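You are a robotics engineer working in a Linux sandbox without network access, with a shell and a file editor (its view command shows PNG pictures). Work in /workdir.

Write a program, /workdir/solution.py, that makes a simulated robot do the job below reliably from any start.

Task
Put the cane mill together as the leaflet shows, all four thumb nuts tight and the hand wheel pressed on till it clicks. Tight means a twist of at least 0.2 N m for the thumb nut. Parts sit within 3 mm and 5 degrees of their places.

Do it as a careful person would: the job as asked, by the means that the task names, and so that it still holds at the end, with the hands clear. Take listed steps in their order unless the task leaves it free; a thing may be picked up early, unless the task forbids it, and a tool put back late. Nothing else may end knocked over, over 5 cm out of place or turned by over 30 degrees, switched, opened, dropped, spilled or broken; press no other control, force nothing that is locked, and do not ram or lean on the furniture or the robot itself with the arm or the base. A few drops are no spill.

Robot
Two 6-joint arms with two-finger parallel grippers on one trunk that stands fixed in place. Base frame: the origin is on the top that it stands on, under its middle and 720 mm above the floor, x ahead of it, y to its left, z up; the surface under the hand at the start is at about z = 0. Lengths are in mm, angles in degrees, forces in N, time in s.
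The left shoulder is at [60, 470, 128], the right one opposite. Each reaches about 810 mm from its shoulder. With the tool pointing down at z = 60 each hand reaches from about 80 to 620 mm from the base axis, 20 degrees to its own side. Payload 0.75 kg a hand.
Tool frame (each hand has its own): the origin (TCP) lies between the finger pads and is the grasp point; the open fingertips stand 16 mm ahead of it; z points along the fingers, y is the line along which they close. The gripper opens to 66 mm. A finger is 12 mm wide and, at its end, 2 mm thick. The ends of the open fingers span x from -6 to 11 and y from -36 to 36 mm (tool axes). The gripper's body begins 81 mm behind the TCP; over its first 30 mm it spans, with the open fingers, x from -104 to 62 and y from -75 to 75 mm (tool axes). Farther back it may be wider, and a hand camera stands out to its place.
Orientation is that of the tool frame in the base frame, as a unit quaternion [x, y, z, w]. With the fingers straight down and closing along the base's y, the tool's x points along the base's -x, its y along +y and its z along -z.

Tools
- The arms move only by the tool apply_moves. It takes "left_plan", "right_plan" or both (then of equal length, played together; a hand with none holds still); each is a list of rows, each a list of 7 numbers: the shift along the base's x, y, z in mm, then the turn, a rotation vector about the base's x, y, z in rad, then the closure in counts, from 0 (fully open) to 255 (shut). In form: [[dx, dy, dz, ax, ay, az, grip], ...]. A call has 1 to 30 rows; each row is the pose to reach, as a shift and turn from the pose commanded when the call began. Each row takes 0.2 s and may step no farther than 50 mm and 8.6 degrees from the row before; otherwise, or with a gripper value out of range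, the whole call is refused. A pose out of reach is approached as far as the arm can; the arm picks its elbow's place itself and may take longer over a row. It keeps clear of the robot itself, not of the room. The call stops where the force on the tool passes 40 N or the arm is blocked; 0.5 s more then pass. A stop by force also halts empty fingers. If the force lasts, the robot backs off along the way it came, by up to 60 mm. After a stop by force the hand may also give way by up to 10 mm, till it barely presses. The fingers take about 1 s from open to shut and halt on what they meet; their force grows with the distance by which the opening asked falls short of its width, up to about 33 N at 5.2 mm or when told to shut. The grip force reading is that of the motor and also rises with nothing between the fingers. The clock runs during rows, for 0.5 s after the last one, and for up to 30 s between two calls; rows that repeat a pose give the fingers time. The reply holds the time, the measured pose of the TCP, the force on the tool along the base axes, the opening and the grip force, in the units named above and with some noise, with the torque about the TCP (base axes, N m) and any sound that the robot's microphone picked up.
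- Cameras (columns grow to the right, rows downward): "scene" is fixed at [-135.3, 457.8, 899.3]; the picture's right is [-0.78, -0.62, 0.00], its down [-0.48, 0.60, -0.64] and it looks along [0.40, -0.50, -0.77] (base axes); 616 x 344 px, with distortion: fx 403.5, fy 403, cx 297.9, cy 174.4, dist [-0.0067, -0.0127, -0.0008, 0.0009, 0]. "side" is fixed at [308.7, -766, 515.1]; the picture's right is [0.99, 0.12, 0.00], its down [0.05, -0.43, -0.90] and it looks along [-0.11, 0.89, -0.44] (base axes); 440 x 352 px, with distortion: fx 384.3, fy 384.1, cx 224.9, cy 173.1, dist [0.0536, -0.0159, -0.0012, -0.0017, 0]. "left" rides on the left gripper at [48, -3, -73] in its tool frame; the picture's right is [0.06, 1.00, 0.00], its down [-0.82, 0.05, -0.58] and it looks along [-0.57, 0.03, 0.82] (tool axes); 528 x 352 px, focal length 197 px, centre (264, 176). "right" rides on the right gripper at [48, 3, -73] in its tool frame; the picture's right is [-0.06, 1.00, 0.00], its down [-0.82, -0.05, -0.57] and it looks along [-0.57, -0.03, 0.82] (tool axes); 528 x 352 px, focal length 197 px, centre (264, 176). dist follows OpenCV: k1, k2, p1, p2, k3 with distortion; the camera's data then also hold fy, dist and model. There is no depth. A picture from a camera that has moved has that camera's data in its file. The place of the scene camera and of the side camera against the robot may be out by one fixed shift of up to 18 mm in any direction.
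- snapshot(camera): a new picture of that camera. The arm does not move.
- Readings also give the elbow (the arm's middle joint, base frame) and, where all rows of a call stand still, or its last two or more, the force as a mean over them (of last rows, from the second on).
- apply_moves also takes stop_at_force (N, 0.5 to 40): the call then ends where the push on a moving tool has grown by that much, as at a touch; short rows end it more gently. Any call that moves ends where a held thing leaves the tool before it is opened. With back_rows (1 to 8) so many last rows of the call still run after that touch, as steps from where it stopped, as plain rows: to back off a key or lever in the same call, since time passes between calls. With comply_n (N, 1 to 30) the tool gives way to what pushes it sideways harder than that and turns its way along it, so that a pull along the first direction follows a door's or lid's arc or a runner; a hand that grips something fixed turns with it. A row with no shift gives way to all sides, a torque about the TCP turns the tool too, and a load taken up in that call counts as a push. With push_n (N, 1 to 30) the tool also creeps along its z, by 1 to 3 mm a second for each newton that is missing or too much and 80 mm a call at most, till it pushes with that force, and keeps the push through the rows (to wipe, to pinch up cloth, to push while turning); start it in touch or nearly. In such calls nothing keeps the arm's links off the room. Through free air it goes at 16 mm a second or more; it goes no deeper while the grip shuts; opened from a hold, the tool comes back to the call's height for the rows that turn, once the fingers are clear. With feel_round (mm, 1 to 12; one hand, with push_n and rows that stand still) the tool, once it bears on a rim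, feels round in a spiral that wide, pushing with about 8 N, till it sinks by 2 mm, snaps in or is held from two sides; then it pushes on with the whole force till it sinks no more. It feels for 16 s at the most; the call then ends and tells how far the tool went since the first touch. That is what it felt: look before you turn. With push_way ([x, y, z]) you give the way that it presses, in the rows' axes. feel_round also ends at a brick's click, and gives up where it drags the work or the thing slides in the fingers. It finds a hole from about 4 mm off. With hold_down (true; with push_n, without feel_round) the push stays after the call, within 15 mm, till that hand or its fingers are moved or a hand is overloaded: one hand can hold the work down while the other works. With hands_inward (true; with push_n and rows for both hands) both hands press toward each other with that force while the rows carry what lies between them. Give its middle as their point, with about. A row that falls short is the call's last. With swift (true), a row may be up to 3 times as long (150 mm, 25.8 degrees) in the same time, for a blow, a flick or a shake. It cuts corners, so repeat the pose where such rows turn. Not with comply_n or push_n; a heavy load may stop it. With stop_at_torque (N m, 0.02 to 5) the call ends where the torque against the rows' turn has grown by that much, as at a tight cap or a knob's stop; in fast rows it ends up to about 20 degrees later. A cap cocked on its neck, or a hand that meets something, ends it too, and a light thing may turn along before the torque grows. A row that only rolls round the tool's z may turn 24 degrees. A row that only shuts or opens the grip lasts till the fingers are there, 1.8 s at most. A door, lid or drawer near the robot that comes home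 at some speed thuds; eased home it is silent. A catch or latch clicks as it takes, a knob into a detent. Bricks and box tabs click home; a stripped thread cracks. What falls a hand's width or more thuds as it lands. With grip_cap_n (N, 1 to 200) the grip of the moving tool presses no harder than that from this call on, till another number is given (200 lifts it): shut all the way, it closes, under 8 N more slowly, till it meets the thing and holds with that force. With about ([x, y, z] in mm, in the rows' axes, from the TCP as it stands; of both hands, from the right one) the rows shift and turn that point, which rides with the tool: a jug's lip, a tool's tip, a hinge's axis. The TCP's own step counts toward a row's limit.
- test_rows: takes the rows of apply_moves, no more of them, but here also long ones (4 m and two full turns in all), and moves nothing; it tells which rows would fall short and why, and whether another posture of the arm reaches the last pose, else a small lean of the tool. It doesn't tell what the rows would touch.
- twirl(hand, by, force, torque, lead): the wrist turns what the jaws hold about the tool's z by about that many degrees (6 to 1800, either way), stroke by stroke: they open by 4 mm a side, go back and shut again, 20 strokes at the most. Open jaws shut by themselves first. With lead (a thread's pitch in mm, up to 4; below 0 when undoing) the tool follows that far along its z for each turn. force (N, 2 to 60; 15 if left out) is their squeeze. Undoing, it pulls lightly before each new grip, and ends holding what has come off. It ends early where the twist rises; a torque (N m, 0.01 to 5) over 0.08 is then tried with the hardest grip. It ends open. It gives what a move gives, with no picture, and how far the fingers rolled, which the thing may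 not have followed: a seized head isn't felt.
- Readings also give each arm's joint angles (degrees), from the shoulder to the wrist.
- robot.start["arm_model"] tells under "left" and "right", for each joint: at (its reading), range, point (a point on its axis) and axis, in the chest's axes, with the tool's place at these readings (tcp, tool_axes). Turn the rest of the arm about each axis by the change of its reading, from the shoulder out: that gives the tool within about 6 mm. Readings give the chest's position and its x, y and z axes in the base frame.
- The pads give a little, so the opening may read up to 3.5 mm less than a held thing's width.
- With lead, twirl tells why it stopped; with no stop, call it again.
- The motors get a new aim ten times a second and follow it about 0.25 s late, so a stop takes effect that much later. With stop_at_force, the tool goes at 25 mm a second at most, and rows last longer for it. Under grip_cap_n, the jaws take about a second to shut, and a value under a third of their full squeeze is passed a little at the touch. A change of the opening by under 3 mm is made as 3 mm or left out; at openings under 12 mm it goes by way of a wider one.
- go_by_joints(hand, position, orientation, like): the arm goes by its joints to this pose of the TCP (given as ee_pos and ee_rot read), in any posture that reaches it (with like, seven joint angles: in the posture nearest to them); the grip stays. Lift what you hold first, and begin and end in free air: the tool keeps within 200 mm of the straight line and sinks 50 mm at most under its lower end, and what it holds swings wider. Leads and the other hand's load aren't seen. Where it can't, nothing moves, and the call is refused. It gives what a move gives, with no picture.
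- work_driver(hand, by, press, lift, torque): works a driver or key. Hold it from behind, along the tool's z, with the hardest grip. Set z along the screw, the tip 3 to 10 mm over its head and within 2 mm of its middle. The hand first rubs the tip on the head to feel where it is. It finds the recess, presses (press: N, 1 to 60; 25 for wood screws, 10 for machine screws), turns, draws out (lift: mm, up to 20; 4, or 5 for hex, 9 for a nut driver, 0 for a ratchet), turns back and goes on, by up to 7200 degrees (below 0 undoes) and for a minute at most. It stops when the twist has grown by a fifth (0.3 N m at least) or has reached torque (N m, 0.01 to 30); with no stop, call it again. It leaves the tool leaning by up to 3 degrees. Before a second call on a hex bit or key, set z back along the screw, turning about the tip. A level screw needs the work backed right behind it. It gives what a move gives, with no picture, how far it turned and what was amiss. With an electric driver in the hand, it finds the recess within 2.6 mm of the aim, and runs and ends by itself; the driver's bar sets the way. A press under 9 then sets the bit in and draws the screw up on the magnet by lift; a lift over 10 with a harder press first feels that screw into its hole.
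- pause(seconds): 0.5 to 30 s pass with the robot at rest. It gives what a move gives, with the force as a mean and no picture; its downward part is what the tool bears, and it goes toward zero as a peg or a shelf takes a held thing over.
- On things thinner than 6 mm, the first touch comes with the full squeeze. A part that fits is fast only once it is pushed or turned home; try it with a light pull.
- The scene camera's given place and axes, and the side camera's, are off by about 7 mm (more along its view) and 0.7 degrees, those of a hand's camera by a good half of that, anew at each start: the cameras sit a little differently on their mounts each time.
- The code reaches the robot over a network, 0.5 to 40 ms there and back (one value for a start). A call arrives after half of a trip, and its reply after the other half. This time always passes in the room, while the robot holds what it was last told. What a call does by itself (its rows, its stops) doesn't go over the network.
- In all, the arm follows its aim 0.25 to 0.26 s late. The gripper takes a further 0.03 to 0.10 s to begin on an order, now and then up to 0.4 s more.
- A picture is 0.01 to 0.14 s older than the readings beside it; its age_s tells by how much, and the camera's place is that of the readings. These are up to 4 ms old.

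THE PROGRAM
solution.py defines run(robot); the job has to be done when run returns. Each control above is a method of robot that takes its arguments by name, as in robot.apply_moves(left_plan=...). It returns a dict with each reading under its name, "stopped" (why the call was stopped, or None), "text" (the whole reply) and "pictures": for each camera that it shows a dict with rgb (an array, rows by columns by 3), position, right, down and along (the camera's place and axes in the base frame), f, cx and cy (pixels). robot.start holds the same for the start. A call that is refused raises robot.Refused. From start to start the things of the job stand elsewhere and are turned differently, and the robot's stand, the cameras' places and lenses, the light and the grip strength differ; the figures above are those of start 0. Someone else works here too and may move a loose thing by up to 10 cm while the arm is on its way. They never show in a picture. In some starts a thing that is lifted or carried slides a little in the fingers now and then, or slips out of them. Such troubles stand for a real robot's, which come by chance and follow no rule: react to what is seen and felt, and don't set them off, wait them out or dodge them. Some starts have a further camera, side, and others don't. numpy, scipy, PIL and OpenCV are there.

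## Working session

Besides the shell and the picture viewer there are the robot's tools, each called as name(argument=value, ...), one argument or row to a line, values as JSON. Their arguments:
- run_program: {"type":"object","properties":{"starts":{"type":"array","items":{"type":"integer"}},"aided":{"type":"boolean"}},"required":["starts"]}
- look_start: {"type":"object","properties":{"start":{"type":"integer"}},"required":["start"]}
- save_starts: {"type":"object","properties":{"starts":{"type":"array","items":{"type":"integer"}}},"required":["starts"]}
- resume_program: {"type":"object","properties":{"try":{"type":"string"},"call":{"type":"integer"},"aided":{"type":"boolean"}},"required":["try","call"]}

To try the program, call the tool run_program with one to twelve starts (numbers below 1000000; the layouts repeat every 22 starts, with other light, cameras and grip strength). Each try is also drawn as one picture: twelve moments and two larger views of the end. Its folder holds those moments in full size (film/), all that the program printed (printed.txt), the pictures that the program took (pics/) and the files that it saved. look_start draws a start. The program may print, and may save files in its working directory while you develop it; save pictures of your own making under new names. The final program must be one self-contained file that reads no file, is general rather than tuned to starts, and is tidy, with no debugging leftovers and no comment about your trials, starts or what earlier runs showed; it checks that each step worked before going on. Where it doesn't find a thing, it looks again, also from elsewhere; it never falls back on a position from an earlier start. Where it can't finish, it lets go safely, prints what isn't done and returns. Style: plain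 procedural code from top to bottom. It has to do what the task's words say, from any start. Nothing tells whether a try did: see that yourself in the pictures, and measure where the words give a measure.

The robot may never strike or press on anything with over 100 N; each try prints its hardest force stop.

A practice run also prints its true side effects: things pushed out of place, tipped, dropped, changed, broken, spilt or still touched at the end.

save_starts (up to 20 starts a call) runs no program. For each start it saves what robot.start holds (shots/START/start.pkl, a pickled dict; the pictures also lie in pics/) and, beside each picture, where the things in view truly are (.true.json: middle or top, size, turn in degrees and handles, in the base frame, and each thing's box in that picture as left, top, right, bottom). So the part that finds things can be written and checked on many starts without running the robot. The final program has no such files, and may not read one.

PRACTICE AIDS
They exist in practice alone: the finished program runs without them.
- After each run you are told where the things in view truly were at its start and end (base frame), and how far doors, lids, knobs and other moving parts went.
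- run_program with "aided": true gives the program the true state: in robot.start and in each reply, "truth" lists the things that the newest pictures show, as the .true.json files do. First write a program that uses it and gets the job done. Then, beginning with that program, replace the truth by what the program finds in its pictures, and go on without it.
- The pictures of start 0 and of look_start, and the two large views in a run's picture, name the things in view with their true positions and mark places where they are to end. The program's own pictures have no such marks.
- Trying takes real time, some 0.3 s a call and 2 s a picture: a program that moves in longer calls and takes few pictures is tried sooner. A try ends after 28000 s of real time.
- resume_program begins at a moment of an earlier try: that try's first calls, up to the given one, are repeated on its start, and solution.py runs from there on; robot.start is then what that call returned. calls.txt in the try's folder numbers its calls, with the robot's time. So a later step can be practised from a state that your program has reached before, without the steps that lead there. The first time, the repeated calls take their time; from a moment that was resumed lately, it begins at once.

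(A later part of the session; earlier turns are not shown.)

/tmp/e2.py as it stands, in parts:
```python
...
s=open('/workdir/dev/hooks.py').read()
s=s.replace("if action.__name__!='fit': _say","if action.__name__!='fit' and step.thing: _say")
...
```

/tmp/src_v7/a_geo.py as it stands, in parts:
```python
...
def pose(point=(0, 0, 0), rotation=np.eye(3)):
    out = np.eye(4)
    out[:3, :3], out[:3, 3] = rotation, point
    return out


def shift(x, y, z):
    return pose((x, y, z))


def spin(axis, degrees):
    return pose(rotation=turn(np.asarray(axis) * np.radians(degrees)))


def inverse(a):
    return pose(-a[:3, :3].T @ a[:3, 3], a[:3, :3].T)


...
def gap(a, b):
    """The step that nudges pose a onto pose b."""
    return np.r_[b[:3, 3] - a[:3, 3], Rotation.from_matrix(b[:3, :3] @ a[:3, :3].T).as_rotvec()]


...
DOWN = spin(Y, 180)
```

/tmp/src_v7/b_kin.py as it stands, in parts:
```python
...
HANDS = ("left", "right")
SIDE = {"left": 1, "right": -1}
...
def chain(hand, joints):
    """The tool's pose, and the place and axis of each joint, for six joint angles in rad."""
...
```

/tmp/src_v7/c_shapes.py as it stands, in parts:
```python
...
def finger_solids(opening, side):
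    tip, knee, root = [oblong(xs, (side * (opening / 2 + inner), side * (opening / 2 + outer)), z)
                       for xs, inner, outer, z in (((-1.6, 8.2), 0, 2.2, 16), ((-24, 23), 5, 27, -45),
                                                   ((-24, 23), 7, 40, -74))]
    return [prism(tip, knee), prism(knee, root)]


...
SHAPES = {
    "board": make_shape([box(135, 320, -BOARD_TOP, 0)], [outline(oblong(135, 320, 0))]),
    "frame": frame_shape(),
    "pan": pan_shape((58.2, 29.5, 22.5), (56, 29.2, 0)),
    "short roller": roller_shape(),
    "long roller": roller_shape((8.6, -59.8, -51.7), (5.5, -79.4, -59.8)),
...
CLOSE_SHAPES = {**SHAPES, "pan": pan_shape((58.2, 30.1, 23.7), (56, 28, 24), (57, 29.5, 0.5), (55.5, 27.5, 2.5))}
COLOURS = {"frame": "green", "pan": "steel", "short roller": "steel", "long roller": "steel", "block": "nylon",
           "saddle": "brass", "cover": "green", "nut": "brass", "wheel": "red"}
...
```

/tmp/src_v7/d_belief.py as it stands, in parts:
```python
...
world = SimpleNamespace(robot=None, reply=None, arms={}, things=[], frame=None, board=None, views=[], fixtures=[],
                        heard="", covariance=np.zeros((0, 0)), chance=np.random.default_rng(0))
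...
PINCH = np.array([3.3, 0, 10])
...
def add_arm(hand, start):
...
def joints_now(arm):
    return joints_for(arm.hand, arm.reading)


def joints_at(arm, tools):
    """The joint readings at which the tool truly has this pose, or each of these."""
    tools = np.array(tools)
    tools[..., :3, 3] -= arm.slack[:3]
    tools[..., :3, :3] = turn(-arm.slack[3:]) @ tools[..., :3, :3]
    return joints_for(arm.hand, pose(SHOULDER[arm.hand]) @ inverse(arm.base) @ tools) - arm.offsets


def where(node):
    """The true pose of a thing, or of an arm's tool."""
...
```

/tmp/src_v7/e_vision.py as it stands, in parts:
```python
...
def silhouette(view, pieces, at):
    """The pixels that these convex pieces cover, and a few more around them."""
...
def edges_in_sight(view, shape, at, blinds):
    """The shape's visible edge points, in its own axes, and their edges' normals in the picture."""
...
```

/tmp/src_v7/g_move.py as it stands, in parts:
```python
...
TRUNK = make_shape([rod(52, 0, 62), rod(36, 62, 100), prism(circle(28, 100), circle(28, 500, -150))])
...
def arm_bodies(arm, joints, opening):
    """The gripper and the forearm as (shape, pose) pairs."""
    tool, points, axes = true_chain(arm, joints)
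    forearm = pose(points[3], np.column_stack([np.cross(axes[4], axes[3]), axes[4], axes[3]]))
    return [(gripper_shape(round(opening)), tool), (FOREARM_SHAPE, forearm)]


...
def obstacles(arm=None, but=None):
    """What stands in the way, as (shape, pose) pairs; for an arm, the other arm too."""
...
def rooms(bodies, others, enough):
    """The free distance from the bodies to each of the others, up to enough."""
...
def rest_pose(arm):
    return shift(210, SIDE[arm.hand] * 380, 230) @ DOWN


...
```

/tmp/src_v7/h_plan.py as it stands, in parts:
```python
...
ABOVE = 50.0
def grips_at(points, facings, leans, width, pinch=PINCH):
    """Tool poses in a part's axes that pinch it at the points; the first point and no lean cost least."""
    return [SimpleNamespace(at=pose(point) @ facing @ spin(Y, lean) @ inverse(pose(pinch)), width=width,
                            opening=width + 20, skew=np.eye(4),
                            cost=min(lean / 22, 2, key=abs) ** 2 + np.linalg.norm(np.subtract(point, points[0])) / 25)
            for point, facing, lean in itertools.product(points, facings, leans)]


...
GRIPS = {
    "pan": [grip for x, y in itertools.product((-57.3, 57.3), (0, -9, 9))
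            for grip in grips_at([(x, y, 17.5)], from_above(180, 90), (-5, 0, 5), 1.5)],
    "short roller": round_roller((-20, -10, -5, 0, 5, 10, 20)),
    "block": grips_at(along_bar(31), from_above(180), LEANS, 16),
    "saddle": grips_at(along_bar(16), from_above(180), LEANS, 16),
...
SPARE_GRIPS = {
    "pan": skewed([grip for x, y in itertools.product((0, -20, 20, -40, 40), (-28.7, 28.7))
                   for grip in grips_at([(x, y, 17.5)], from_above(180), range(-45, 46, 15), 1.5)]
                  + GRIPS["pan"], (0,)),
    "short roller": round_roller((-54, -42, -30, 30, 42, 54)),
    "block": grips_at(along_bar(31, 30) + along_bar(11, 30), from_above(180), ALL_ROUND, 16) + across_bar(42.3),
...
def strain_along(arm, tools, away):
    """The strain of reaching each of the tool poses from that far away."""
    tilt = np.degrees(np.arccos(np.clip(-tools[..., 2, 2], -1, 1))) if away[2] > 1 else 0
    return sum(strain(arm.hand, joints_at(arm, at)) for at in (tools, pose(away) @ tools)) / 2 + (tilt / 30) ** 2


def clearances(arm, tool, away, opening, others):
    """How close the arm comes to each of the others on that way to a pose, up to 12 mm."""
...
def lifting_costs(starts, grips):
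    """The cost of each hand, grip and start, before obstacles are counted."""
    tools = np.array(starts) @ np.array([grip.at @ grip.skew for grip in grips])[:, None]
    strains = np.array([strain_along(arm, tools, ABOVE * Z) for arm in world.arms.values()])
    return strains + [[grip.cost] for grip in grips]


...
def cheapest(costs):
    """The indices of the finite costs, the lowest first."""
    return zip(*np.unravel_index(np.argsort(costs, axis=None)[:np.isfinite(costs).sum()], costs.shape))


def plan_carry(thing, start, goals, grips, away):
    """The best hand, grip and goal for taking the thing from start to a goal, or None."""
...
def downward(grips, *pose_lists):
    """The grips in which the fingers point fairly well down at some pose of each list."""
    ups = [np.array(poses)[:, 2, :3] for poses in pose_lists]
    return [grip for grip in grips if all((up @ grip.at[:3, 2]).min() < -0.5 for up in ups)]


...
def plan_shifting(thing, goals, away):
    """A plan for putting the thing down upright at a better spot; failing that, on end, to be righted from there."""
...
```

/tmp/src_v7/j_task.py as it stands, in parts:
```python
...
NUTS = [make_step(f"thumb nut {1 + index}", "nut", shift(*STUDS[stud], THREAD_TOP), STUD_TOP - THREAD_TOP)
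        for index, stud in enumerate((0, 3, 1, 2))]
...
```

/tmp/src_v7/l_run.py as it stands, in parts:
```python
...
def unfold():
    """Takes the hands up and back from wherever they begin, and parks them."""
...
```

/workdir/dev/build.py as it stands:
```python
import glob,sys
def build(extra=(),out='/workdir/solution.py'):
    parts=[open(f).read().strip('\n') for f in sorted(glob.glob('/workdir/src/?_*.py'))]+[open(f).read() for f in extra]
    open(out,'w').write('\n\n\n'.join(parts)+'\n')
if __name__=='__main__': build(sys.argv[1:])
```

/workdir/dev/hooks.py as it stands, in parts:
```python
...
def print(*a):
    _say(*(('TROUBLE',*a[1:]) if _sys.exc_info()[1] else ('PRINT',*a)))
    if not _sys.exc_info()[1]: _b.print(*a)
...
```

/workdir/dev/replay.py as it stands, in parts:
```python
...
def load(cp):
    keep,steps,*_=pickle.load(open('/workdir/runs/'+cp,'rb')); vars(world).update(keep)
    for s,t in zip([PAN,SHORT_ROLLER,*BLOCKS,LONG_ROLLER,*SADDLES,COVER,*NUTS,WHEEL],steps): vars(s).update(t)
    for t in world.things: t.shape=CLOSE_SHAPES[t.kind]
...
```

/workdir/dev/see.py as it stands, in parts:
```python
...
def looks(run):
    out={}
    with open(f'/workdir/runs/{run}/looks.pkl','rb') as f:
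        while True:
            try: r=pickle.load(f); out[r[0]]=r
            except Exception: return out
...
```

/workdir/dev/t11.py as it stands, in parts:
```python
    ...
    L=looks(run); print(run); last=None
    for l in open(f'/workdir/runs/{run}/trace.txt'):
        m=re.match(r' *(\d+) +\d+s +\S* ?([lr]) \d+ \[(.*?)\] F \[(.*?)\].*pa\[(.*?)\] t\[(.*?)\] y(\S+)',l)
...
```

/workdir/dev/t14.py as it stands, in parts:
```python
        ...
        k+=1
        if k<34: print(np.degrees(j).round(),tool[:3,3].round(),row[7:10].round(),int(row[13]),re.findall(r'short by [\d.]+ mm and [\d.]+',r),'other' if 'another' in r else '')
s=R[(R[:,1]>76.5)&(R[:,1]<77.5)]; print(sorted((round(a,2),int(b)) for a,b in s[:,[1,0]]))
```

View /workdir/runs/052_start104/film.png

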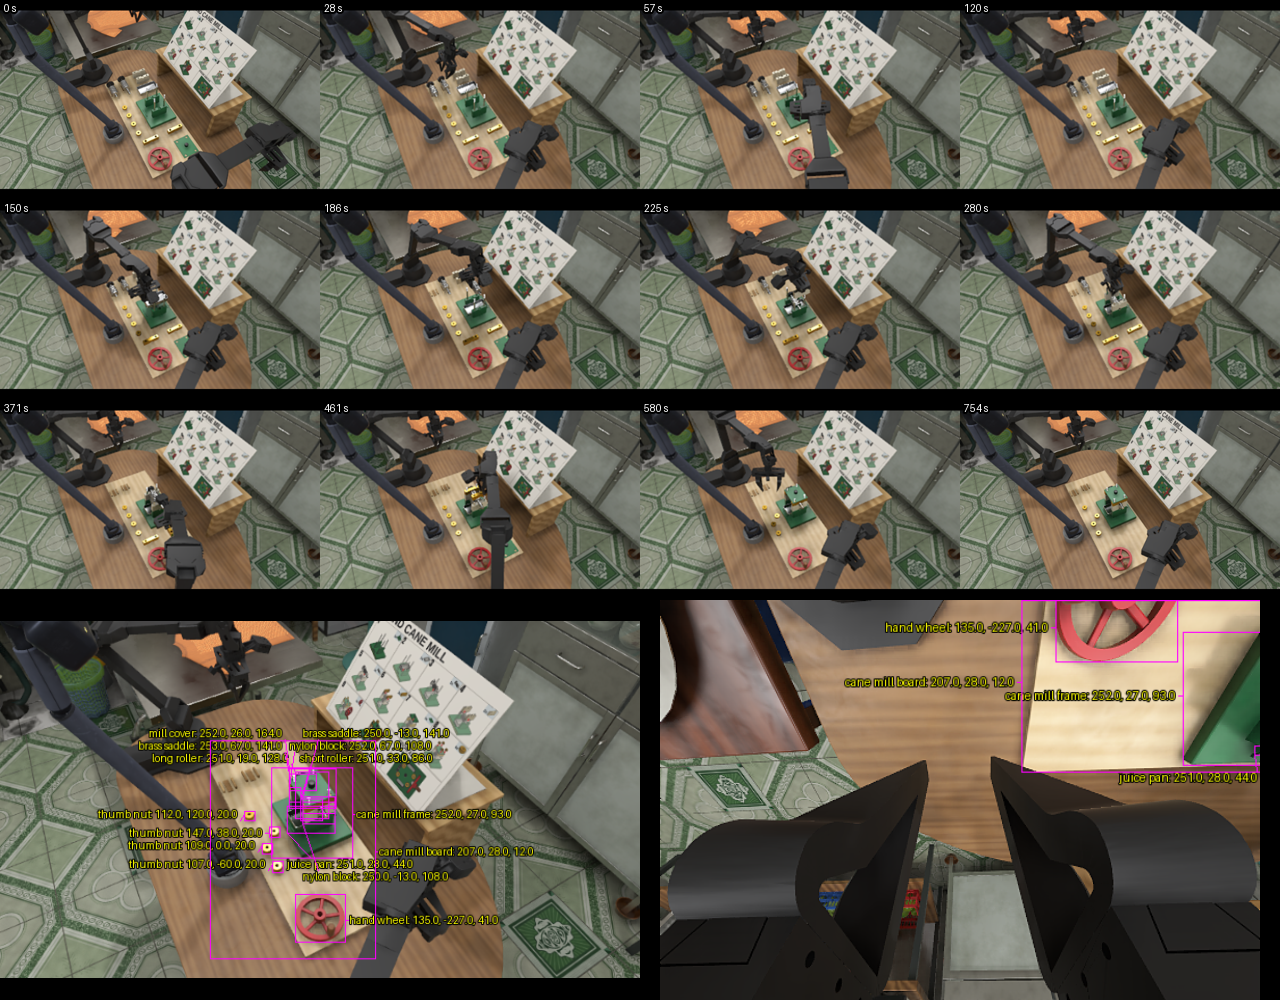

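```bash
cd /workdir/dev && cat > t39.py <<'E'
from replay import *
def scene(fx,fy,yaw,cp='051_start94/cp393.pkl'):
    load(cp); D=shift(fx,fy,12)@spin(Z,yaw)@inverse(where(world.frame))
    for t in world.things:
        if t.parent is None: t.local=D@t.local
    world.fixtures=[(s,D@a) for s,a in world.fixtures]
    for a in world.arms.values(): a.reading=rest_pose(a)
    return sorted([t for t in world.things if t.kind=='nut'],key=lambda t:-where(t)[1,3])
if __name__=='__main__':
    nuts=scene(252,27,-2); print([where(n)[:3,3] for n in nuts]); thing=nuts[1]; thing.local=shift(147,38,12); step=NUTS[0]
    frame=where(world.frame); goals=[frame@s for s in step.seats]; away=22*Z
    t=time.time(); p=plan_carry(thing,where(thing),goals,GRIPS['nut'],away); print(p and p.cost,time.time()-t)
    t=time.time(); s=plan_shifting(thing,goals,away); print(s and (s.cost,s.goal[:3,3]),time.time()-t)
    gs=downward(SPARE_GRIPS[thing.kind],[where(thing)]); c=lifting_costs([where(thing)],gs); ob=obstacles(); res=[]
    print(len(gs),np.isfinite(c).sum())
    for h,w,_ in itertools.islice(cheapest(c),6000):
        g=gs[w]; fr=clearances(world.arms[HANDS[h]],where(thing)@g.at@g.skew,ABOVE*Z,g.opening,ob); res.append((fr.min(),np.flatnonzero(fr<1).tolist(),((where(thing)@g.at@g.skew)[:3,2]*57).round(),(where(thing)@g.at@g.skew)[:3,0].round(1),HANDS[h],g.opening,len(res)))
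    names=['table','trunk','leaflet','cr','cr']+[t.kind for t in world.things]
    for r in sorted(res,key=lambda r:(len(r[1]),-r[0]))[:25]: print('   ',round(r[0],1),[names[i] for i in r[1]],*r[2:])
E
python3 t39.py
```

```text
[array([112.56, 121.11,  12.32]), array([279.98,  65.94, 165.86]), array([108.52,   1.46,  12.25]), array([106.3 , -58.54,  12.04])]
None 0.21674680709838867
None 8.516265630722046
4500 3879
    -2.0 ['leaflet'] [  0.   0. -57.] [-0.9 -0.4 -0. ] left 45.7 1
    -2.0 ['leaflet'] [  0.  -0. -57.] [-0.9  0.4 -0. ] left 45.7 2
    -2.0 ['leaflet'] [  0.   0. -57.] [-0.9 -0.4 -0. ] left 40.7 3
    -2.0 ['leaflet'] [  0.  -0. -57.] [-0.9  0.4 -0. ] left 40.7 5
    -2.0 ['leaflet'] [  0.  -0. -57.] [-1.  0. -0.] left 40.7 7
    -2.0 ['leaflet'] [  0.  -0. -57.] [-0.8  0.6 -0. ] left 45.7 8
    -2.0 ['leaflet'] [  0.  -0. -57.] [-0.5  0.9 -0. ] left 45.7 9
    -2.0 ['leaflet'] [  0.   0. -57.] [-0.1 -1.  -0. ] left 40.7 10
    -2.0 ['leaflet'] [  0.   0. -57.] [ 0.1 -1.  -0. ] left 45.7 11
    -2.0 ['leaflet'] [  0.  -0. -57.] [-0.8  0.6 -0. ] left 40.7 13
    -2.0 ['leaflet'] [  0.  -0. -57.] [-0.3  1.  -0. ] left 40.7 14
    -2.0 ['leaflet'] [  0.   0. -57.] [ 0.1 -1.  -0. ] left 40.7 15
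    -2.0 ['leaflet'] [  0.   0. -57.] [-0.3 -0.9 -0. ] left 40.7 16
    -2.0 ['leaflet'] [  0.  -0. -57.] [-0.6  0.8 -0. ] left 40.7 17
    -2.0 ['leaflet'] [  0.  -0. -57.] [-1.  0. -0.] left 45.7 19
    -2.0 ['leaflet'] [  0.  -0. -57.] [-0.3  1.  -0. ] left 45.7 21
    -2.0 ['leaflet'] [ -0.  -0. -57.] [ 0.1  1.  -0. ] left 45.7 22
    -2.0 ['leaflet'] [  0.   0. -57.] [-0.5 -0.8 -0. ] left 40.7 23
    -2.0 ['leaflet'] [  0.  -0. -57.] [-1.   0.2 -0. ] left 45.7 24
    -2.0 ['leaflet'] [ -0.  -0. -57.] [ 0.1  1.  -0. ] left 40.7 25
    -2.0 ['leaflet'] [  0.   0. -57.] [-0.1 -1.  -0. ] left 45.7 26
    -2.0 ['leaflet'] [  0.   0. -57.] [-0.3 -0.9 -0. ] left 45.7 27
    -2.0 ['leaflet'] [  0.   0. -57.] [-0.5 -0.8 -0. ] left 45.7 28
    -2.0 ['leaflet'] [  0.  -0. -57.] [-0.5  0.9 -0. ] left 40.7 29
    -2.0 ['leaflet'] [ -0.  -0. -57.] [ 0.7  0.7 -0. ] left 45.7 30
```

```bash
cd /workdir/dev && sed -i 's/cp393/cp362/' t39.py && python3 t39.py
```

```text
[array([112.66, 121.15,  12.51]), array([110.73,  61.44,  12.65]), array([108.62,   1.34,  12.42]), array([106.56, -58.76,  12.37])]
None 0.7118711471557617
(np.float64(26.790694030315777), array([181.52, 169.07,  12.32])) 30.75589370727539
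4500 3125
    2.3 [] [ -5. -11. -56.] [ 0.9 -0.4 -0. ] left 66 2268
    1.5 [] [ -4. -14. -55.] [ 0.7 -0.7  0.1] left 40.7 1272
    1.5 [] [ -2. -14. -55.] [ 0.9  0.4 -0.1] left 40.7 1232
    1.5 [] [ -2.  14. -55.] [ 0.9 -0.4 -0.1] right 40.7 1250
    1.4 [] [ -2. -12. -56.] [ 1.  -0.2 -0. ] left 40.7 1164
    0.9 ['cover'] [ -2.  12. -56.] [ 1.   0.2 -0. ] right 40.7 1239
    0.9 ['block'] [ -2. -23. -52.] [-0.1 -0.9  0.4] left 66 1217
    0.4 ['nut'] [ -7. -10. -56.] [ 0.8 -0.6 -0. ] left 66 2104
    0.3 ['frame'] [ -2. -32. -47.] [ 0.3 -0.8  0.5] left 40.7 1614
    0.2 ['cover'] [ -6.  -5. -56.] [ 0.8  0.6 -0.1] left 66 715
    -0.3 ['cover'] [ -7. -10. -56.] [ 0.8 -0.6 -0. ] right 40.7 1236
    -0.3 ['cover'] [ -7. -10. -56.] [ 0.8 -0.6 -0. ] left 40.7 991
    -0.4 ['cover'] [ -5. -11. -56.] [ 0.9 -0.4 -0. ] left 40.7 1102
    -0.7 ['cover'] [ -5.  11. -56.] [ 0.9  0.4 -0. ] right 40.7 1120
    -2.0 ['cover'] [-15.   3. -55.] [ 0.9 -0.2 -0.3] right 40.7 36
    -2.0 ['cover'] [-15.   3. -55.] [ 0.9 -0.2 -0.3] left 40.7 39
    -2.0 ['block'] [ -8.  -2. -56.] [ 1.   0.2 -0.1] left 45.7 79
    -2.0 ['block'] [ -8.  -2. -56.] [ 1.   0.2 -0.1] left 40.7 82
    -2.0 ['cover'] [ -8.   0. -56.] [ 1.  -0.  -0.1] left 45.7 87
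    -2.0 ['cover'] [ -8.   0. -56.] [ 1.  -0.  -0.1] left 40.7 93
    -2.0 ['cover'] [ -8.   2. -56.] [ 1.  -0.2 -0.1] left 45.7 98
    -2.0 ['cover'] [ -8.   2. -56.] [ 1.  -0.2 -0.1] right 45.7 99
    -2.0 ['cover'] [ -8.   2. -56.] [ 1.  -0.2 -0.1] left 40.7 102
    -2.0 ['cover'] [ -8.   2. -56.] [ 1.  -0.2 -0.1] right 40.7 103
    -2.0 ['cover'] [ -7.   3. -56.] [ 0.9 -0.4 -0.1] right 45.7 104
```

```bash
cd /workdir && for r in runs/04[0-9]_* runs/051_*; do [ -f $r/trace.txt ] && grep -E "TROUBLE|FIND_AGAIN" $r/trace.txt | grep -A1 "isn't seen where" | grep FIND_AGAIN | sed "s|^|${r#runs/} |" | cut -c1-120; done; echo; for r in runs/04[5-9]_* runs/051_*; do grep -hE "TROUBLE|FIND_AGAIN" $r/trace.txt | grep -A1 "slipped" | grep FIND_AGAIN | sed "s|^|${r#runs/} |" | cut -c1-120; done
```

```text
040_start14  231  228s FIND_AGAIN 9.3s saddle [260.6 -95.2  12. ] [ -18.3 -122.6    0.1] t[-0.1  0.1] y-3.8
041_start19  684  689s FIND_AGAIN 8.7s nut [140.7   7.9  12. ] [-115.5   15.7   -0.2] ax[-0.2  0.  57.3]
044_start1  353  738s FIND_AGAIN 19.5s saddle [ 224.3 -141.7   12. ] [ -33.8 -133.5   -0.2] t[ 0. -0.] y2.2
045_start49  252  712s FIND_AGAIN 23.8s saddle [226.6 -80.5  12. ] [ -26.9 -114.5   -0.2] t[ 0. -0.] y-3.7
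045_start51 1070 1650s FIND_AGAIN 90.5s wheel [ 234.9 -274.1   12. ] [ -34.8 -241.    -0.2] ax[-0.1 -0.  57.3]
046_start49  252  206s FIND_AGAIN 16.5s saddle [226.4 -80.4  12. ] [ -27.1 -114.4   -0.2] t[-0. -0.] y-4.0
047_start58  341  573s FIND_AGAIN 11.2s cover [ 324.1 -162.1   12. ] [  42.6 -192.6    0. ] t[-0.1  0. ] y-0.3
048_start72  752 1231s FIND_AGAIN 12.8s nut [116.6 157.1  13.5] [-138.   148.6    1.2] ax[  1.2 -10.4  56.3]
049_start82  768 1220s FIND_AGAIN 13.1s nut [118.7  66.8  12. ] [-135.2   37.7   -0.5] ax[-0.2  0.  57.3]
051_start94  524  815s FIND_AGAIN 35.1s nut [154.  60.  12.] [-103.2   50.7    0.1] ax[-0.  -0.  57.3]
051_start95  918 1450s FIND_AGAIN 15.1s nut [157.   98.6  12. ] [-111.4  132.2   -0.3] ax[-0.2  0.  57.3]

045_start47  493 1132s FIND_AGAIN 11.8s nut [114.6 -27.5  12. ] [-142.6  -26.6    0.1] ax[-0.1 -0.1 57.3]
045_start51 1096 1676s FIND_AGAIN 13.9s wheel [ 237.9 -264.6   12. ] [ -31.8 -231.7   -0.2] ax[-0.1 -0.  57.3]
045_start51 1128 1753s FIND_AGAIN 61.3s wheel [ 168.1 -198.7   12. ] [-101.5 -165.5   -0.2] ax[-0.1 -0.  57.3]
045_start51 1154 1842s FIND_AGAIN 70.9s wheel [ 103.6 -225.1   12. ] [-165.9 -191.8   -0.3] ax[-0.1 -0.  57.3]
048_start75  175  418s FIND_AGAIN 21.1s block [218.1 149.6  12. ] [-33.6 166.5  -0.5] t[0.1 0.1] y-88.6
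048_start77  393  807s FIND_AGAIN 14.0s nut [107.7  77.1  12. ] [-142.8   33.8   -0.1] ax[-0.   0.  57.3]
048_start77  818 1312s FIND_AGAIN 9.1s nut [108.9 129.6  12. ] [-141.9   86.7   -0.4] ax[-0.1 -0.  57.3]
048_start77  846 1342s FIND_AGAIN 16.1s nut [124.  113.2  12. ] [-126.7   70.4   -0.5] ax[-0.1 -0.  57.3]
048_start78   66  293s FIND_AGAIN 19.0s pan [286.9 180.3  12. ] [ 23.  160.4  -0.3] t[ 0.  -0.1] y0.8
049_start84  316  682s FIND_AGAIN 67.2s saddle [ 201.7 -164.9   12. ] [ -67.4 -134.     0.3] t[0.  0.1] y25.4
049_start91  276  702s FIND_AGAIN 69.6s saddle [ 296.9 -153.5   12. ] [  29.4 -165.8   -0.1] t[0.  0.1] y-44.9
049_start91 1037 1622s FIND_AGAIN 81.8s wheel [  58.3 -105.7    8.3] [-204.9 -101.8   -4.3] ax[-8.8  0.4 56.6]
051_start102  419  741s FIND_AGAIN 11.7s nut [127.1  53.4  12. ] [-143.2   33.9    0. ] ax[-0.  -0.  57.3]
051_start93  390  677s FIND_AGAIN 10.7s nut [109.4  67.7  12. ] [-143.2   37.1   -0.1] ax[-0.   0.  57.3]
051_start95  348  603s FIND_AGAIN 18.6s cover [ 290.7 -291.6   12. ] [  21.1 -259.     0.3] t[-0.1  0. ] y-8.8
051_start95  689  926s FIND_AGAIN 15.6s nut [ 134.3 -109.4   24.3] [-134.9  -76.2   11.9] ax[ 3.2 57.2 -0.1]
051_start97  984 1274s FIND_AGAIN 131.8s wheel [ 177.3 -215.3   12. ] [ -99.2 -194.7   -0.3] ax[-0.2 -0.  57.3]
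051_start99  343  663s FIND_AGAIN 17.9s cover [ 284.  -211.8   12. ] [  33.5 -254.7    0.4] t[-0.  0.] y-0.3
```

```bash
cd /workdir/dev && cat > t40.py <<'E'
from t39 import *
import multiprocessing as mp
def grip_of(p):
    yaw,lean,tip,side,opening,z=p
    g=grips_at([(0,0,z)],[spin(Z,yaw)@DOWN],[lean],25.7)[0]
    g.opening=opening; room=max((opening-25.7)/2-4.5,0)
    g.skew=pose(PINCH)@spin(X,tip)@pose(side*room*Y-PINCH); return g
def score(thing,hand,p,ob):
    g=grip_of(p); arm=world.arms[hand]; tool=where(thing)@g.at@g.skew
    if not np.isfinite(strain_along(arm,tool,ABOVE*Z)): return -9
    return clearances(arm,tool,ABOVE*Z,g.opening,ob).min()
def best(args):
    fx,fy,xr,yr,lo,hi=args
    nuts=scene(fx,fy,0); thing=nuts[1]; thing.local=shift(fx+xr,fy+yr,12); rng=np.random.default_rng(1); ob=obstacles()
    lo,hi=np.array(lo,float),np.array(hi,float); pop=[]
    while len(pop)<250:
        p=rng.uniform(lo,hi); h=rng.choice(HANDS); s=score(thing,h,p,ob)
        if s>-9: pop.append((s+rng.random()*1e-3,h,p))
    for it in range(8):
        pop.sort(key=lambda r:-r[0]); pop=pop[:8]
        for s,h,p in list(pop):
            for _ in range(6):
                q=np.clip(p+rng.normal(0,1,6)*[8,5,4,.3,4,1]*(1-it/10),lo,hi); pop.append((score(thing,h,q,ob),h,q))
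    s,h,p=max(pop,key=lambda r:r[0]); return f'frame {fx},{fy} nut {xr},{yr}: {s:.1f} {h} {p.round(1)}'
if __name__=='__main__':
    jobs=[(fx,fy,xr,yr,[0,-56,-t,-1,35,13],[360,56,t,1,66,15]) for t in (12,28) for fx,fy in((252,27),(252,0)) for xr in (-105,-98) for yr in (-30,0,40)]
    with mp.Pool(2) as P:
        for r in P.imap(best,jobs): print(r,flush=True)
E
time python3 t40.py
```

```text
frame 252,27 nut -105,-30: 5.2 right [214.4   4.2   7.8   0.4  40.4  15. ]
frame 252,27 nut -105,0: 2.6 left [208.6  -9.  -10.7  -0.3  39.5  13.3]
frame 252,27 nut -105,40: 6.8 left [204.   -4.4  -2.5  -0.2  57.7  15. ]
frame 252,27 nut -98,-30: 4.1 right [156.5  -4.3   8.2   0.2  53.3  14.9]
frame 252,27 nut -98,0: -1.6 left [200.2  -4.6  -8.9  -0.2  36.3  13.5]
frame 252,27 nut -98,40: 5.4 left [197.1  -4.2  -2.5  -0.8  54.3  14.2]
frame 252,0 nut -105,-30: 5.9 right [206.9  -0.3   3.7  -0.6  65.1  14.5]
frame 252,0 nut -105,0: 2.1 right [ 95.4 -34.1   4.    1.   59.7  15. ]
frame 252,0 nut -105,40: 5.6 left [200.1  -5.3  -6.    0.1  40.3  14.8]
frame 252,0 nut -98,-30: 2.5 right [208.5   5.    4.4   0.7  37.1  13.3]
frame 252,0 nut -98,0: 1.3 right [151.1  -4.4  10.5  -0.1  52.   13. ]
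frame 252,0 nut -98,40: 5.4 left [196.4  -4.5  -7.3  -0.2  44.8  15. ]
frame 252,27 nut -105,-30: 2.5 left [219.4  -6.5   7.   -0.8  55.2  15. ]
frame 252,27 nut -105,0: 4.1 right [220.    4.3   8.5   0.3  38.2  15. ]
frame 252,27 nut -105,40: 6.4 left [201.3  -6.5  -1.1  -0.3  59.7  13.9]
frame 252,27 nut -98,-30: -2.0 left [223.5 -43.3  27.8   0.8  44.1  13.1]
frame 252,27 nut -98,0: 0.1 right [207.3  -3.3   0.3   0.8  36.9  15. ]
frame 252,27 nut -98,40: 5.7 left [200.7  -2.5  -5.1  -0.1  40.1  14.2]
frame 252,0 nut -105,-30: 5.7 right [209.1   1.2   7.8  -0.7  62.4  15. ]
frame 252,0 nut -105,0: -2.0 left [223.5 -43.3  27.8   0.8  44.1  13.1]
frame 252,0 nut -105,40: 6.1 left [202.4  -5.4  -3.3   0.1  60.1  14.7]
frame 252,0 nut -98,-30: -0.7 right [301.4  22.5 -20.8   0.   37.1  13.3]
frame 252,0 nut -98,0: 2.1 right [207.2   4.3   8.3  -0.8  49.8  13. ]
frame 252,0 nut -98,40: 5.0 left [197.7  -6.   -7.3   0.2  38.9  14.2]
real	1m5.118s
user	2m4.896s
sys	0m0.401s
```

```bash
cd /workdir/dev && cat > t41.py <<'E'
from t39 import *
import multiprocessing as mp
TIP=np.array([3.3,0,16])
def score(thing,hand,p,ob):
    yaw,lean,tip,d=p; arm=world.arms[hand]; way=spin(Z,d)[:3,0]; mid=where(thing)[:3,3]+7*Z
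    tools=[pose(mid+s*way)@spin(Z,yaw)@DOWN@spin(Y,lean)@spin(X,tip)@pose(-TIP) for s in(-24,12)]
    if not all(np.isfinite(strain_along(arm,t,ABOVE*Z)) for t in tools): return -9
    return min(clearances(arm,tools[0],ABOVE*Z,0,[(s,shift(0,0,-6)@a) if s is SHAPES['board'] else (s,a) for s,a in ob]).min()+0,clearances(arm,tools[1],ABOVE*Z,0,[(s,shift(0,0,-6)@a) if s is SHAPES['board'] else (s,a) for s,a in ob if s is not thing.shape or np.abs(a-where(thing)).max()>1]).min())
def best(args):
    fx,fy,xr,yr,lo,hi=args
    nuts=scene(fx,fy,0); thing=nuts[1]; thing.local=shift(fx+xr,fy+yr,12); rng=np.random.default_rng(1); ob=obstacles(but=thing)
    lo,hi=np.array(lo,float),np.array(hi,float); pop=[]
    while len(pop)<400:
        p=rng.uniform(lo,hi); h=rng.choice(HANDS); s=score(thing,h,p,ob)
        if s>-9: pop.append((s+rng.random()*1e-3,h,p))
    n=sum(r[0]>4 for r in pop)
    for it in range(8):
        pop.sort(key=lambda r:-r[0]); pop=pop[:8]
        for s,h,p in list(pop):
            for _ in range(6):
                q=np.clip(p+rng.normal(0,1,4)*[8,5,4,10]*(1-it/10),lo,hi); pop.append((score(thing,h,q,ob),h,q))
    s,h,p=max(pop,key=lambda r:r[0]); return f'frame {fx},{fy} nut {xr},{yr}: {n} {s:.1f} {h} {p.round(1)}'
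if __name__=='__main__':
    jobs=[(fx,fy,xr,yr,[0,-60,-t,110],[360,60,t,250]) for t in (0,30) for fx,fy in((252,27),(252,0)) for xr in (-105,-98) for yr in (-30,0,40)]
    with mp.Pool(2) as P:
        for r in P.imap(best,jobs): print(r,flush=True)
E
time python3 t41.py
```

```text
frame 252,27 nut -105,-30: 0 6.2 right [265.1  32.3   0.  115.1]
frame 252,27 nut -105,0: 0 -2.0 left [197.8 -25.4   0.  145.9]
frame 252,27 nut -105,40: 0 9.0 left [ 94.1  28.8   0.  250. ]
frame 252,27 nut -98,-30: 0 -2.0 right [325.8  58.8   0.  182.1]
frame 252,27 nut -98,0: 0 -2.0 right [309.9  57.7   0.  196.9]
frame 252,27 nut -98,40: 0 1.6 left [ 87.   33.2   0.  250. ]
frame 252,0 nut -105,-30: 0 2.6 right [ 85.1 -32.4   0.  137.1]
frame 252,0 nut -105,0: 0 -2.0 right [325.8  58.8   0.  182.1]
frame 252,0 nut -105,40: 0 7.4 left [ 90.4  30.5   0.  250. ]
frame 252,0 nut -98,-30: 0 -2.0 left [180.2 -52.9   0.  232.2]
frame 252,0 nut -98,0: 0 0.2 right [150.9  -1.4   0.  248.6]
frame 252,0 nut -98,40: 0 1.8 left [ 87.1  32.8   0.  250. ]
frame 252,27 nut -105,-30: 0 7.2 right [201.9   8.8  21.1 110.1]
frame 252,27 nut -105,0: 0 -2.0 left [280.7  26.4  25.2 149.1]
frame 252,27 nut -105,40: 1 10.7 left [188.9  -3.6 -25.  250. ]
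frame 252,27 nut -98,-30: 1 5.7 right [172.5  -1.2  27.4 110. ]
frame 252,27 nut -98,0: 0 3.4 left [195.2  -7.1 -28.2 245.8]
frame 252,27 nut -98,40: 0 6.0 left [186.7  -0.  -26.6 250. ]
frame 252,0 nut -105,-30: 0 6.5 right [ 76.3 -37.4 -11.6 110. ]
frame 252,0 nut -105,0: 0 -2.0 right [326.2  19.   10.8 236.1]
frame 252,0 nut -105,40: 1 10.6 left [188.   -4.3 -30.  250. ]
frame 252,0 nut -98,-30: 0 -2.0 right [ 36.2   0.1 -26.5 137.4]
frame 252,0 nut -98,0: 0 -2.0 right [326.2  19.   10.8 236.1]
frame 252,0 nut -98,40: 0 5.4 left [184.3  -1.3 -24.8 250. ]
real	1m58.244s
user	3m49.875s
sys	0m0.546s
```

```bash
cd /workdir/dev && cat > t42.py <<'E'
# visible edge count of held things against jumps of their in-hand pose
from see import *
import re,collections,multiprocessing as mp
def one(run):
    L=looks(run); held={}
    for l in open(f'/workdir/runs/{run}/trace.txt'):
        m=re.match(r'\s*(\d+)\s+\d+s LOOK (\w) .*?(\w\w)([+-])(\d+)\*',l)
        if m: held[int(m[1])]=(m[3],m[4],int(m[5]))
    out=[];prev=None
    for n in sorted(L):
        if n not in held: prev=None; continue
        _,h,at,f,c,things,tool,opening=L[n][:8]
        i=min((i for i,t in enumerate(things) if t[0][:2]==held[n][0] and t[0]!='board'),key=lambda i:np.linalg.norm(things[i][1][:3,3]-tool[:3,3])); k,T,_=things[i]
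        v=SimpleNamespace(at=at,focal=f,centre=c,size=np.array([528,352])); v.fingers=silhouette(v,[p for _,p in finger_solids(opening,-1)+finger_solids(opening,1)],tool)
        cnt=len(edges_in_sight(v,CLOSE_SHAPES[k],T,[(CLOSE_SHAPES[a],b) for j,(a,b,_) in enumerate(things) if j!=i and a!='board'])[0])
        loc=inverse(tool)@T
        if prev is not None:
            ang=np.degrees(np.arccos(np.clip(loc[:3,2]@prev[:3,2],-1,1))); out.append((k,cnt,held[n][2],np.linalg.norm(loc[:3,3]-prev[:3,3]),ang,run,n))
        prev=loc
    return out
if __name__=='__main__':
    runs=[os.path.basename(r) for p in('047','048','049','051') for r in glob.glob(f'/workdir/runs/{p}_*')]
    with mp.Pool(2) as P: R=sum(P.map(one,runs),[])
    pickle.dump(R,open('/tmp/held.pkl','wb'))
    for k in COLOURS:
        for lo,hi in((0,25),(25,35),(35,50),(50,80),(80,120),(120,999)):
            r=np.array([x[1:5] for x in R if x[0]==k and lo<=x[1]<hi])
            if len(r): print(f'{k:13s}{len(CLOSE_SHAPES[k].edges):4d} {lo:3d}-{hi:3d} n={len(r):3d} q={np.median(r[:,1]):.0f} mm',np.percentile(r[:,2],[50,90,100]).round(1),'deg',np.percentile(r[:,3],[50,90,100]).round(1))
E
time python3 t42.py
```

```text
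pan           296   0- 25 n=  5 q=63 mm [1.3 3.  4.1] deg [0.7 3.5 5.1]
pan           296  25- 35 n= 17 q=66 mm [1.  1.4 1.5] deg [0.4 0.9 0.9]
pan           296  35- 50 n= 10 q=66 mm [1.2 4.6 5.8] deg [0.7 2.9 8.1]
pan           296  50- 80 n= 26 q=65 mm [0.5 1.3 4.9] deg [0.4 1.4 2.1]
pan           296  80-120 n= 74 q=67 mm [0.4 1.4 5.2] deg [0.2 0.5 2. ]
pan           296 120-999 n= 25 q=67 mm [0.4 1.2 1.5] deg [0.1 0.2 0.3]
short roller  197  50- 80 n= 14 q=67 mm [0.1 0.4 0.7] deg [0.1 0.8 1. ]
short roller  197  80-120 n=147 q=67 mm [0.1 0.2 3.5] deg [0.1 0.5 0.8]
long roller   277  80-120 n=  9 q=60 mm [0.1 0.2 0.3] deg [0.1 0.2 0.3]
long roller   277 120-999 n=158 q=62 mm [0.1 0.3 5.4] deg [0.1 0.2 3.1]
block         220  35- 50 n= 21 q=68 mm [0.5 2.  2.2] deg [0.6 1.  3.4]
block         220  50- 80 n=281 q=71 mm [0.3 1.  4.7] deg [0.2 1.1 3. ]
block         220  80-120 n= 32 q=74 mm [0.1 0.6 1.2] deg [0.1 0.4 2.2]
saddle        186  25- 35 n=  2 q=74 mm [0.8 1.4 1.5] deg [0.5 0.8 0.9]
saddle        186  35- 50 n= 45 q=74 mm [0.4 1.6 3.1] deg [0.6 2.6 4.8]
saddle        186  50- 80 n=307 q=75 mm [0.3 0.7 3.9] deg [0.3 1.2 6.3]
saddle        186  80-120 n=  6 q=78 mm [0.1 0.6 0.8] deg [0.3 0.9 1.1]
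cover         192  50- 80 n= 10 q=68 mm [0.3 1.9 2. ] deg [0.3 2.1 8.5]
cover         192  80-120 n=147 q=71 mm [0.2 0.4 2.7] deg [0.2 0.7 1.5]
nut            98  25- 35 n=380 q=78 mm [0.3 0.9 5.8] deg [0.5 1.8 8.2]
nut            98  35- 50 n= 90 q=79 mm [0.3 0.9 3.5] deg [ 0.5  2.2 12.2]
wheel         436 120-999 n=118 q=67 mm [0.1 0.3 2.6] deg [0.2 0.5 8.6]
real	0m11.930s
user	0m19.117s
sys	0m1.748s
```

```bash
cd /workdir && grep -h -B3 "TROUBLE a pose is out" runs/04[89]_*/trace.txt runs/051_*/trace.txt | cut -c1-330 | head -70
```

```text
 349  681s      r 1 [ 0.3 -1.   1.9] F [ -4 -10  -4] w 46.2  [261.5 -27.3 212.5]   
 350  684s      r 30 [-130.2   -4.1  -50.8] F [2 6 2] w 46.2  [135.  -31.5 164.9]   
 351  684s      r 11 [-19.1  23.  -87.2] F [2 6 2] w 46.2  [108.4 -31.6 141.4] !  right hand out of reach, approached as far as the arm can: row 8 (row 8: the arm would meet the robot's body; short by 18.0 mm and 0.0 degrees)
 351  684s TROUBLE a pose is out of reach
--
 336  748s      r 1 [ 1.  -3.2 -0.6] F [ 7 18  3] w 17.0  co[ -0.1   0.2 169.7] t[ 0.  -0.3] y-0.1   
 337  749s LOOK r bo+82 co+68* nu+75 nu+71 co[ -0.2   1.9 170. ] t[ 0.1 -8.6] y-0.1
 338  750s      r 3 [ -3.    1.3 -16.9] F [-2 -6 -4] w 17.0 push_n=5 co[ -0.4   2.8 167.1] t[-0.1 -4.1] y0.0 !  right hand out of reach, approached as far as the arm can: row 2 (row 2: the arm is stretched; short by 1.0 mm and 1.0 degrees)
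 338  750s TROUBLE a pose is out of reach
--
 347  676s LOOK l bo+80 wh+77 co+77 sa+77 sa+79* sa[ -18.9 -175.1   45.1] t[-0.2 -0.5] y-86.8
 347  676s PICK_UP 20.0s None saddle left cost 12.0 grip 2.0 skew 0,0 z[-23.3   1.2 -52.3] goal [254.7  44.7 138.9] slip [ 0.2  0.1  0.1 -0.1  0.1  0. ]
 348  683s      l 30 [ 19.3 172.8 271.8] F [ 2 -5 -2] w 15.6  sa[-16.5 -14.  331.5] t[-16.8  21. ] y14.5 !  left hand out of reach, approached as far as the arm can: row 30 (row 30: the arm is stretched; short by 7.0 mm and 6.0 degrees)
 348  683s TROUBLE a pose is out of reach
--
 568  965s LOOK r bo+83 nu+79 nu+77 
 569  966s      r 3 [ -1.3  -3.5 -34.2] F [0 1 3] w 46.1  [114.  -42.8  49.7]   
 570  966s      r 1 [ 1.2  8.4 16.6] F [ 1  0 -3] w 46.1  [113.5 -42.1  49.2] !  right hand out of reach, approached as far as the arm can: row 1 (row 1: the arm would meet the robot's body; short by 3.0 mm and 0.0 degrees)
 570  966s TROUBLE a pose is out of reach
--
 268  541s LOOK l bo+82 sa+77* sa+76 sa[ -33.2 -162.6   48.2] t[-0.1 -1. ] y89.4
 268  541s PICK_UP 12.1s None saddle left cost 9.8 grip 1.3 skew 0,0 z[-15.9   0.5 -55.1] goal [259.8  61.4 139.1] slip [ 1.2 -0.1 -0.6 -0.   1.   0.4]
 269  544s      l 30 [-31.2 159.6 220.2] F [-1  2 -3] w 15.4  sa[  82.  -126.4  252.9] t[-8.4 12.4] y-72.5 !  left hand out of reach, approached as far as the arm can: row 12 (row 12: the arm is stretched; short by 10.0 mm and 1.0 degrees)
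 269  544s TROUBLE a pose is out of reach
--
 356  599s STEP fit thumb nut 1
 357  601s      r 1 [ 1.9 -0.6  4.5] F [-3 -5 -2] w 46.0  [255.3 -28.9 215.8]   
 358  603s      r 15 [-143.9   20.2 -140.8] F [1 2 3] w 46.0  [105.2 -30.3 146.4] !  right hand out of reach, approached as far as the arm can: row 12 (row 12: the arm would meet the robot's body; short by 17.0 mm and 1.0 degrees)
 358  603s TROUBLE a pose is out of reach
--
 758  976s      r 8 [-32.  -42.7 -19.4] F [3 3 2] w 38.8  [ 209.4 -383.2  233.6]   
 759  977s      l 1 [-0.8  1.2  1.8] F [ 1 -2  2] w 46.4  [202.6 380.3 231.8]   
 760  978s      l 18 [ -96.8 -326.8 -156. ] F [-1  6  0] w 46.4  [115.3  73.5  80.3] !  left hand out of reach, approached as far as the arm can: row 18 (row 18: the arm would meet the robot's body; short by 13.0 mm and 1.0 degrees)
 760  978s TROUBLE a pose is out of reach
--
 525  817s      l 1 [ 0.  0. -0.] F [-3  6 -2] w 45.9  [201.6  55.1 181.7]   
 526  819s      l 30 [-43.1  32.2 -13.6] F [ 3 -8  2] w 45.9  [162.1  84.7 168.3]   
 527  820s      l 17 [ -4.9 -20.7 -95.6] F [ 1 -4 -1] w 45.9  [152.9  87.1 143.4] !  left hand out of reach, approached as far as the arm can: row 13 (row 13: the arm would meet the robot's body; short by 3.0 mm and 7.0 degrees)
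 527  820s TROUBLE a pose is out of reach
```

```bash
cd /workdir && cat > /tmp/probe.py <<'E'
def run(robot):
    import pickle
    world.robot, world.reply = robot, robot.start
    for hand in HANDS: add_arm(hand, robot.start)
    unfold()
    rng=np.random.default_rng(int(robot.start['left_ee_pos'][0]*10)); out=[]
    while len(out)<260:
        arm=world.arms[rng.choice(HANDS)]
        tool=shift(rng.uniform(85,175),rng.uniform(-110,110),rng.uniform(30,170))@spin(Z,rng.uniform(0,360))@DOWN@spin(Y,rng.uniform(-40,40))@spin(X,rng.uniform(-14,14))
        if not np.isfinite(strain_along(arm,tool,0*Z)): continue
        free=rooms(arm_bodies(arm,joints_at(arm,tool),arm.opening),[(TRUNK,np.eye(4))],40)[0]
        if not -2<free<30: continue
        mid=pose([200,SIDE[arm.hand]*200,200],tool[:3,:3])
        r=robot.test_rows(**{arm.hand+'_plan':[[*gap(arm.reading,mid),0],[*gap(arm.reading,tool),0]]})
        out.append((arm.hand,tool,free,r['text']))
    pickle.dump(out,open('probe.pkl','wb'))
E
python3 dev/build.py /tmp/probe.py
```

```text
(no output)
```

run_program(
  starts=[104,111],
)

```text
start 104: the program ran to its end; ended at 34 s after 266 calls; force stops 0; side effects: none; picture: runs/054_start104/film.png
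truly, at the start (base frame, mm): cane mill frame middle [252.0, 26.0, 93.0], turned -92.0 degrees; short roller middle [103.0, 257.0, 35.0], turned -2.0 degrees; long roller middle [177.0, 254.0, 35.0], turned -2.0 degrees; juice pan middle [286.0, 186.0, 24.0], turned -92.0 degrees; nylon block middle [294.0, 315.0, 33.0], turned -92.0 degrees; brass saddle middle [277.0, -126.0, 24.0], turned -92.0 degrees; nylon block middle [293.0, 260.0, 33.0], turned -92.0 degrees; brass saddle middle [143.0, -123.0, 24.0], turned -92.0 degrees; mill cover middle [278.0, -229.0, 23.0], turned -92.0 degrees; thumb nut middle [112.0, 120.0, 20.0], turned -92.0 degrees; thumb nut middle [110.0, 60.0, 20.0], turned -92.0 degrees; thumb nut middle [109.0, 0.0, 20.0], turned -92.0 degrees; thumb nut middle [107.0, -60.0, 20.0], turned -92.0 degrees; hand wheel middle [135.0, -227.0, 41.0], turned -92.0 degrees
truly, at the end (base frame, mm): cane mill frame middle [252.0, 26.0, 93.0], turned -92.0 degrees; short roller middle [103.0, 257.0, 35.0], turned -2.0 degrees; long roller middle [177.0, 254.0, 35.0], turned -2.0 degrees; juice pan middle [286.0, 186.0, 24.0], turned -92.0 degrees; nylon block middle [294.0, 315.0, 33.0], turned -92.0 degrees; brass saddle middle [277.0, -126.0, 24.0], turned -92.0 degrees; nylon block middle [293.0, 260.0, 33.0], turned -92.0 degrees; brass saddle middle [143.0, -123.0, 24.0], turned -92.0 degrees; mill cover middle [278.0, -229.0, 23.0], turned -92.0 degrees; thumb nut middle [112.0, 120.0, 20.0], turned -92.0 degrees; thumb nut middle [110.0, 60.0, 20.0], turned -92.0 degrees; thumb nut middle [109.0, 0.0, 20.0], turned -92.0 degrees; thumb nut middle [107.0, -60.0, 20.0], turned -92.0 degrees; hand wheel middle [135.0, -227.0, 41.0],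 turned -92.0 degrees; cane mill board middle [207.0, 28.0, 12.0], turned -92.0 degrees

start 111: the program ran to its end; ended at 31 s after 266 calls; force stops 0; side effects: none; picture: runs/054_start111/film.png
truly, at the start (base frame, mm): cane mill frame middle [254.0, -5.0, 93.0], turned -88.0 degrees; short roller middle [92.0, 217.0, 35.0], turned 2.0 degrees; long roller middle [166.0, 218.0, 35.0], turned 2.0 degrees; juice pan middle [279.0, 156.0, 24.0], turned -88.0 degrees; nylon block middle [279.0, 286.0, 33.0], turned -88.0 degrees; brass saddle middle [289.0, -156.0, 24.0], turned -88.0 degrees; nylon block middle [281.0, 231.0, 33.0], turned -88.0 degrees; brass saddle middle [154.0, -160.0, 24.0], turned -88.0 degrees; mill cover middle [295.0, -259.0, 23.0], turned -88.0 degrees; thumb nut middle [109.0, 80.0, 20.0], turned -88.0 degrees; thumb nut middle [111.0, 20.0, 20.0], turned -88.0 degrees; thumb nut middle [113.0, -39.0, 20.0], turned -88.0 degrees; thumb nut middle [115.0, -99.0, 20.0], turned -88.0 degrees; hand wheel middle [152.0, -265.0, 41.0], turned -88.0 degrees; cane mill leaflet middle [509.0, 0.0, 333.0], turned -91.0 degrees; cane mill board middle [209.0, -6.0, 12.0], turned -88.0 degrees
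truly, at the end (base frame, mm): cane mill frame middle [254.0, -5.0, 93.0], turned -88.0 degrees; short roller middle [92.0, 217.0, 35.0], turned 2.0 degrees; long roller middle [166.0, 218.0, 35.0], turned 2.0 degrees; juice pan middle [279.0, 156.0, 24.0], turned -88.0 degrees; nylon block middle [279.0, 286.0, 33.0], turned -88.0 degrees; brass saddle middle [289.0, -156.0, 24.0], turned -88.0 degrees; nylon block middle [281.0, 231.0, 33.0], turned -88.0 degrees; brass saddle middle [154.0, -160.0, 24.0], turned -88.0 degrees; mill cover middle [295.0, -259.0, 23.0], turned -88.0 degrees; thumb nut middle [109.0, 80.0, 20.0], turned -88.0 degrees; thumb nut middle [111.0, 20.0, 20.0], turned -88.0 degrees; thumb nut middle [113.0, -39.0, 20.0], turned -88.0 degrees; thumb nut middle [115.0, -99.0, 20.0], turned -88.0 degrees; hand wheel middle [152.0, -265.0, 41.0], turned -88.0 degrees; cane mill board middle [209.0, -6.0, 12.0], turned -88.0 degrees
```

```bash
cd /workdir/dev && cp /tmp/solution_v7.py ../solution.py && cat > t43.py <<'E'
from lib import *
import collections,re
R=sum([pickle.load(open(f,'rb')) for f in glob.glob('/workdir/runs/054_*/probe.pkl')],[])
print(collections.Counter(re.sub(r'[\d.]+','N',r[3])[:230] for r in R).most_common(6))
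for lo in range(-2,30,4):
    r=[x for x in R if lo<=x[2]<lo+4]; print(lo,len(r),sum('body' in x[3] for x in r))
for x in sorted(R,key=lambda x:-x[2]):
    if 'body' in x[3] and x[2]>12: print(x[0][0],x[1][:3,3].round(),x[1][:3,0].round(1),x[1][:3,2].round(1),round(x[2],1),re.findall(r'short by [\d.]+',x[3]))
E
python3 t43.py | head -70
```

```text
[('every row is in reach', 432), ('left hand would fall short: row N, N (row N: joint N at its end (N is at the shoulder); short by N mm and N degrees; another posture of the arm reaches the last pose)', 44), ('right hand would fall short: row N, N (row N: joint N at its end (N is at the shoulder); short by N mm and N degrees; another posture of the arm reaches the last pose)', 42), ("left hand would fall short: row N (row N: the arm would meet the robot's body; short by N mm and N degrees; no clear posture reaches the last pose from here; it does with the tool turned by [N, N, -N] degrees about the base axes)", 1), ("right hand would fall short: row N (row N: the arm would meet the robot's body; short by N mm and N degrees; no clear posture reaches the last pose from here; it does with the tool turned by [-N, N, N] degrees about the base axes)", 1)]
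-2 3 2
2 2 0
6 4 0
10 26 0
14 60 0
18 86 0
22 151 0
26 188 0
```

```bash
cd /workdir && cat > /tmp/probe.py <<'E'
def run(robot):
    import pickle
    world.robot, world.reply = robot, robot.start
    for hand in HANDS: add_arm(hand, robot.start)
    unfold()
    rng=np.random.default_rng(int(robot.start['left_ee_pos'][0]*10)); out=[]
    while len(out)<500:
        arm=world.arms[rng.choice(HANDS)]
        tool=shift(rng.uniform(85,165),rng.uniform(-110,110),rng.uniform(30,190))@spin(Z,rng.uniform(0,360))@DOWN@spin(Y,rng.uniform(-56,56))@spin(X,rng.uniform(-14,14))
        if not np.isfinite(strain_along(arm,tool,0*Z)): continue
        free=rooms(arm_bodies(arm,joints_at(arm,tool),arm.opening),[(TRUNK,np.eye(4))],60)[0]
        if free>59: continue
        a,b=joints_now(arm),joints_at(arm,tool)
        r=robot.test_rows(**{arm.hand+'_plan':[[*gap(arm.reading,chain(arm.hand,a+s*(b-a))[0]),0] for s in (0.25,0.5,0.75,1)]})
        out.append((arm.hand,tool,free,r['text'],b))
    pickle.dump(out,open('probe.pkl','wb'))
E
python3 dev/build.py /tmp/probe.py
```

```text
(no output)
```

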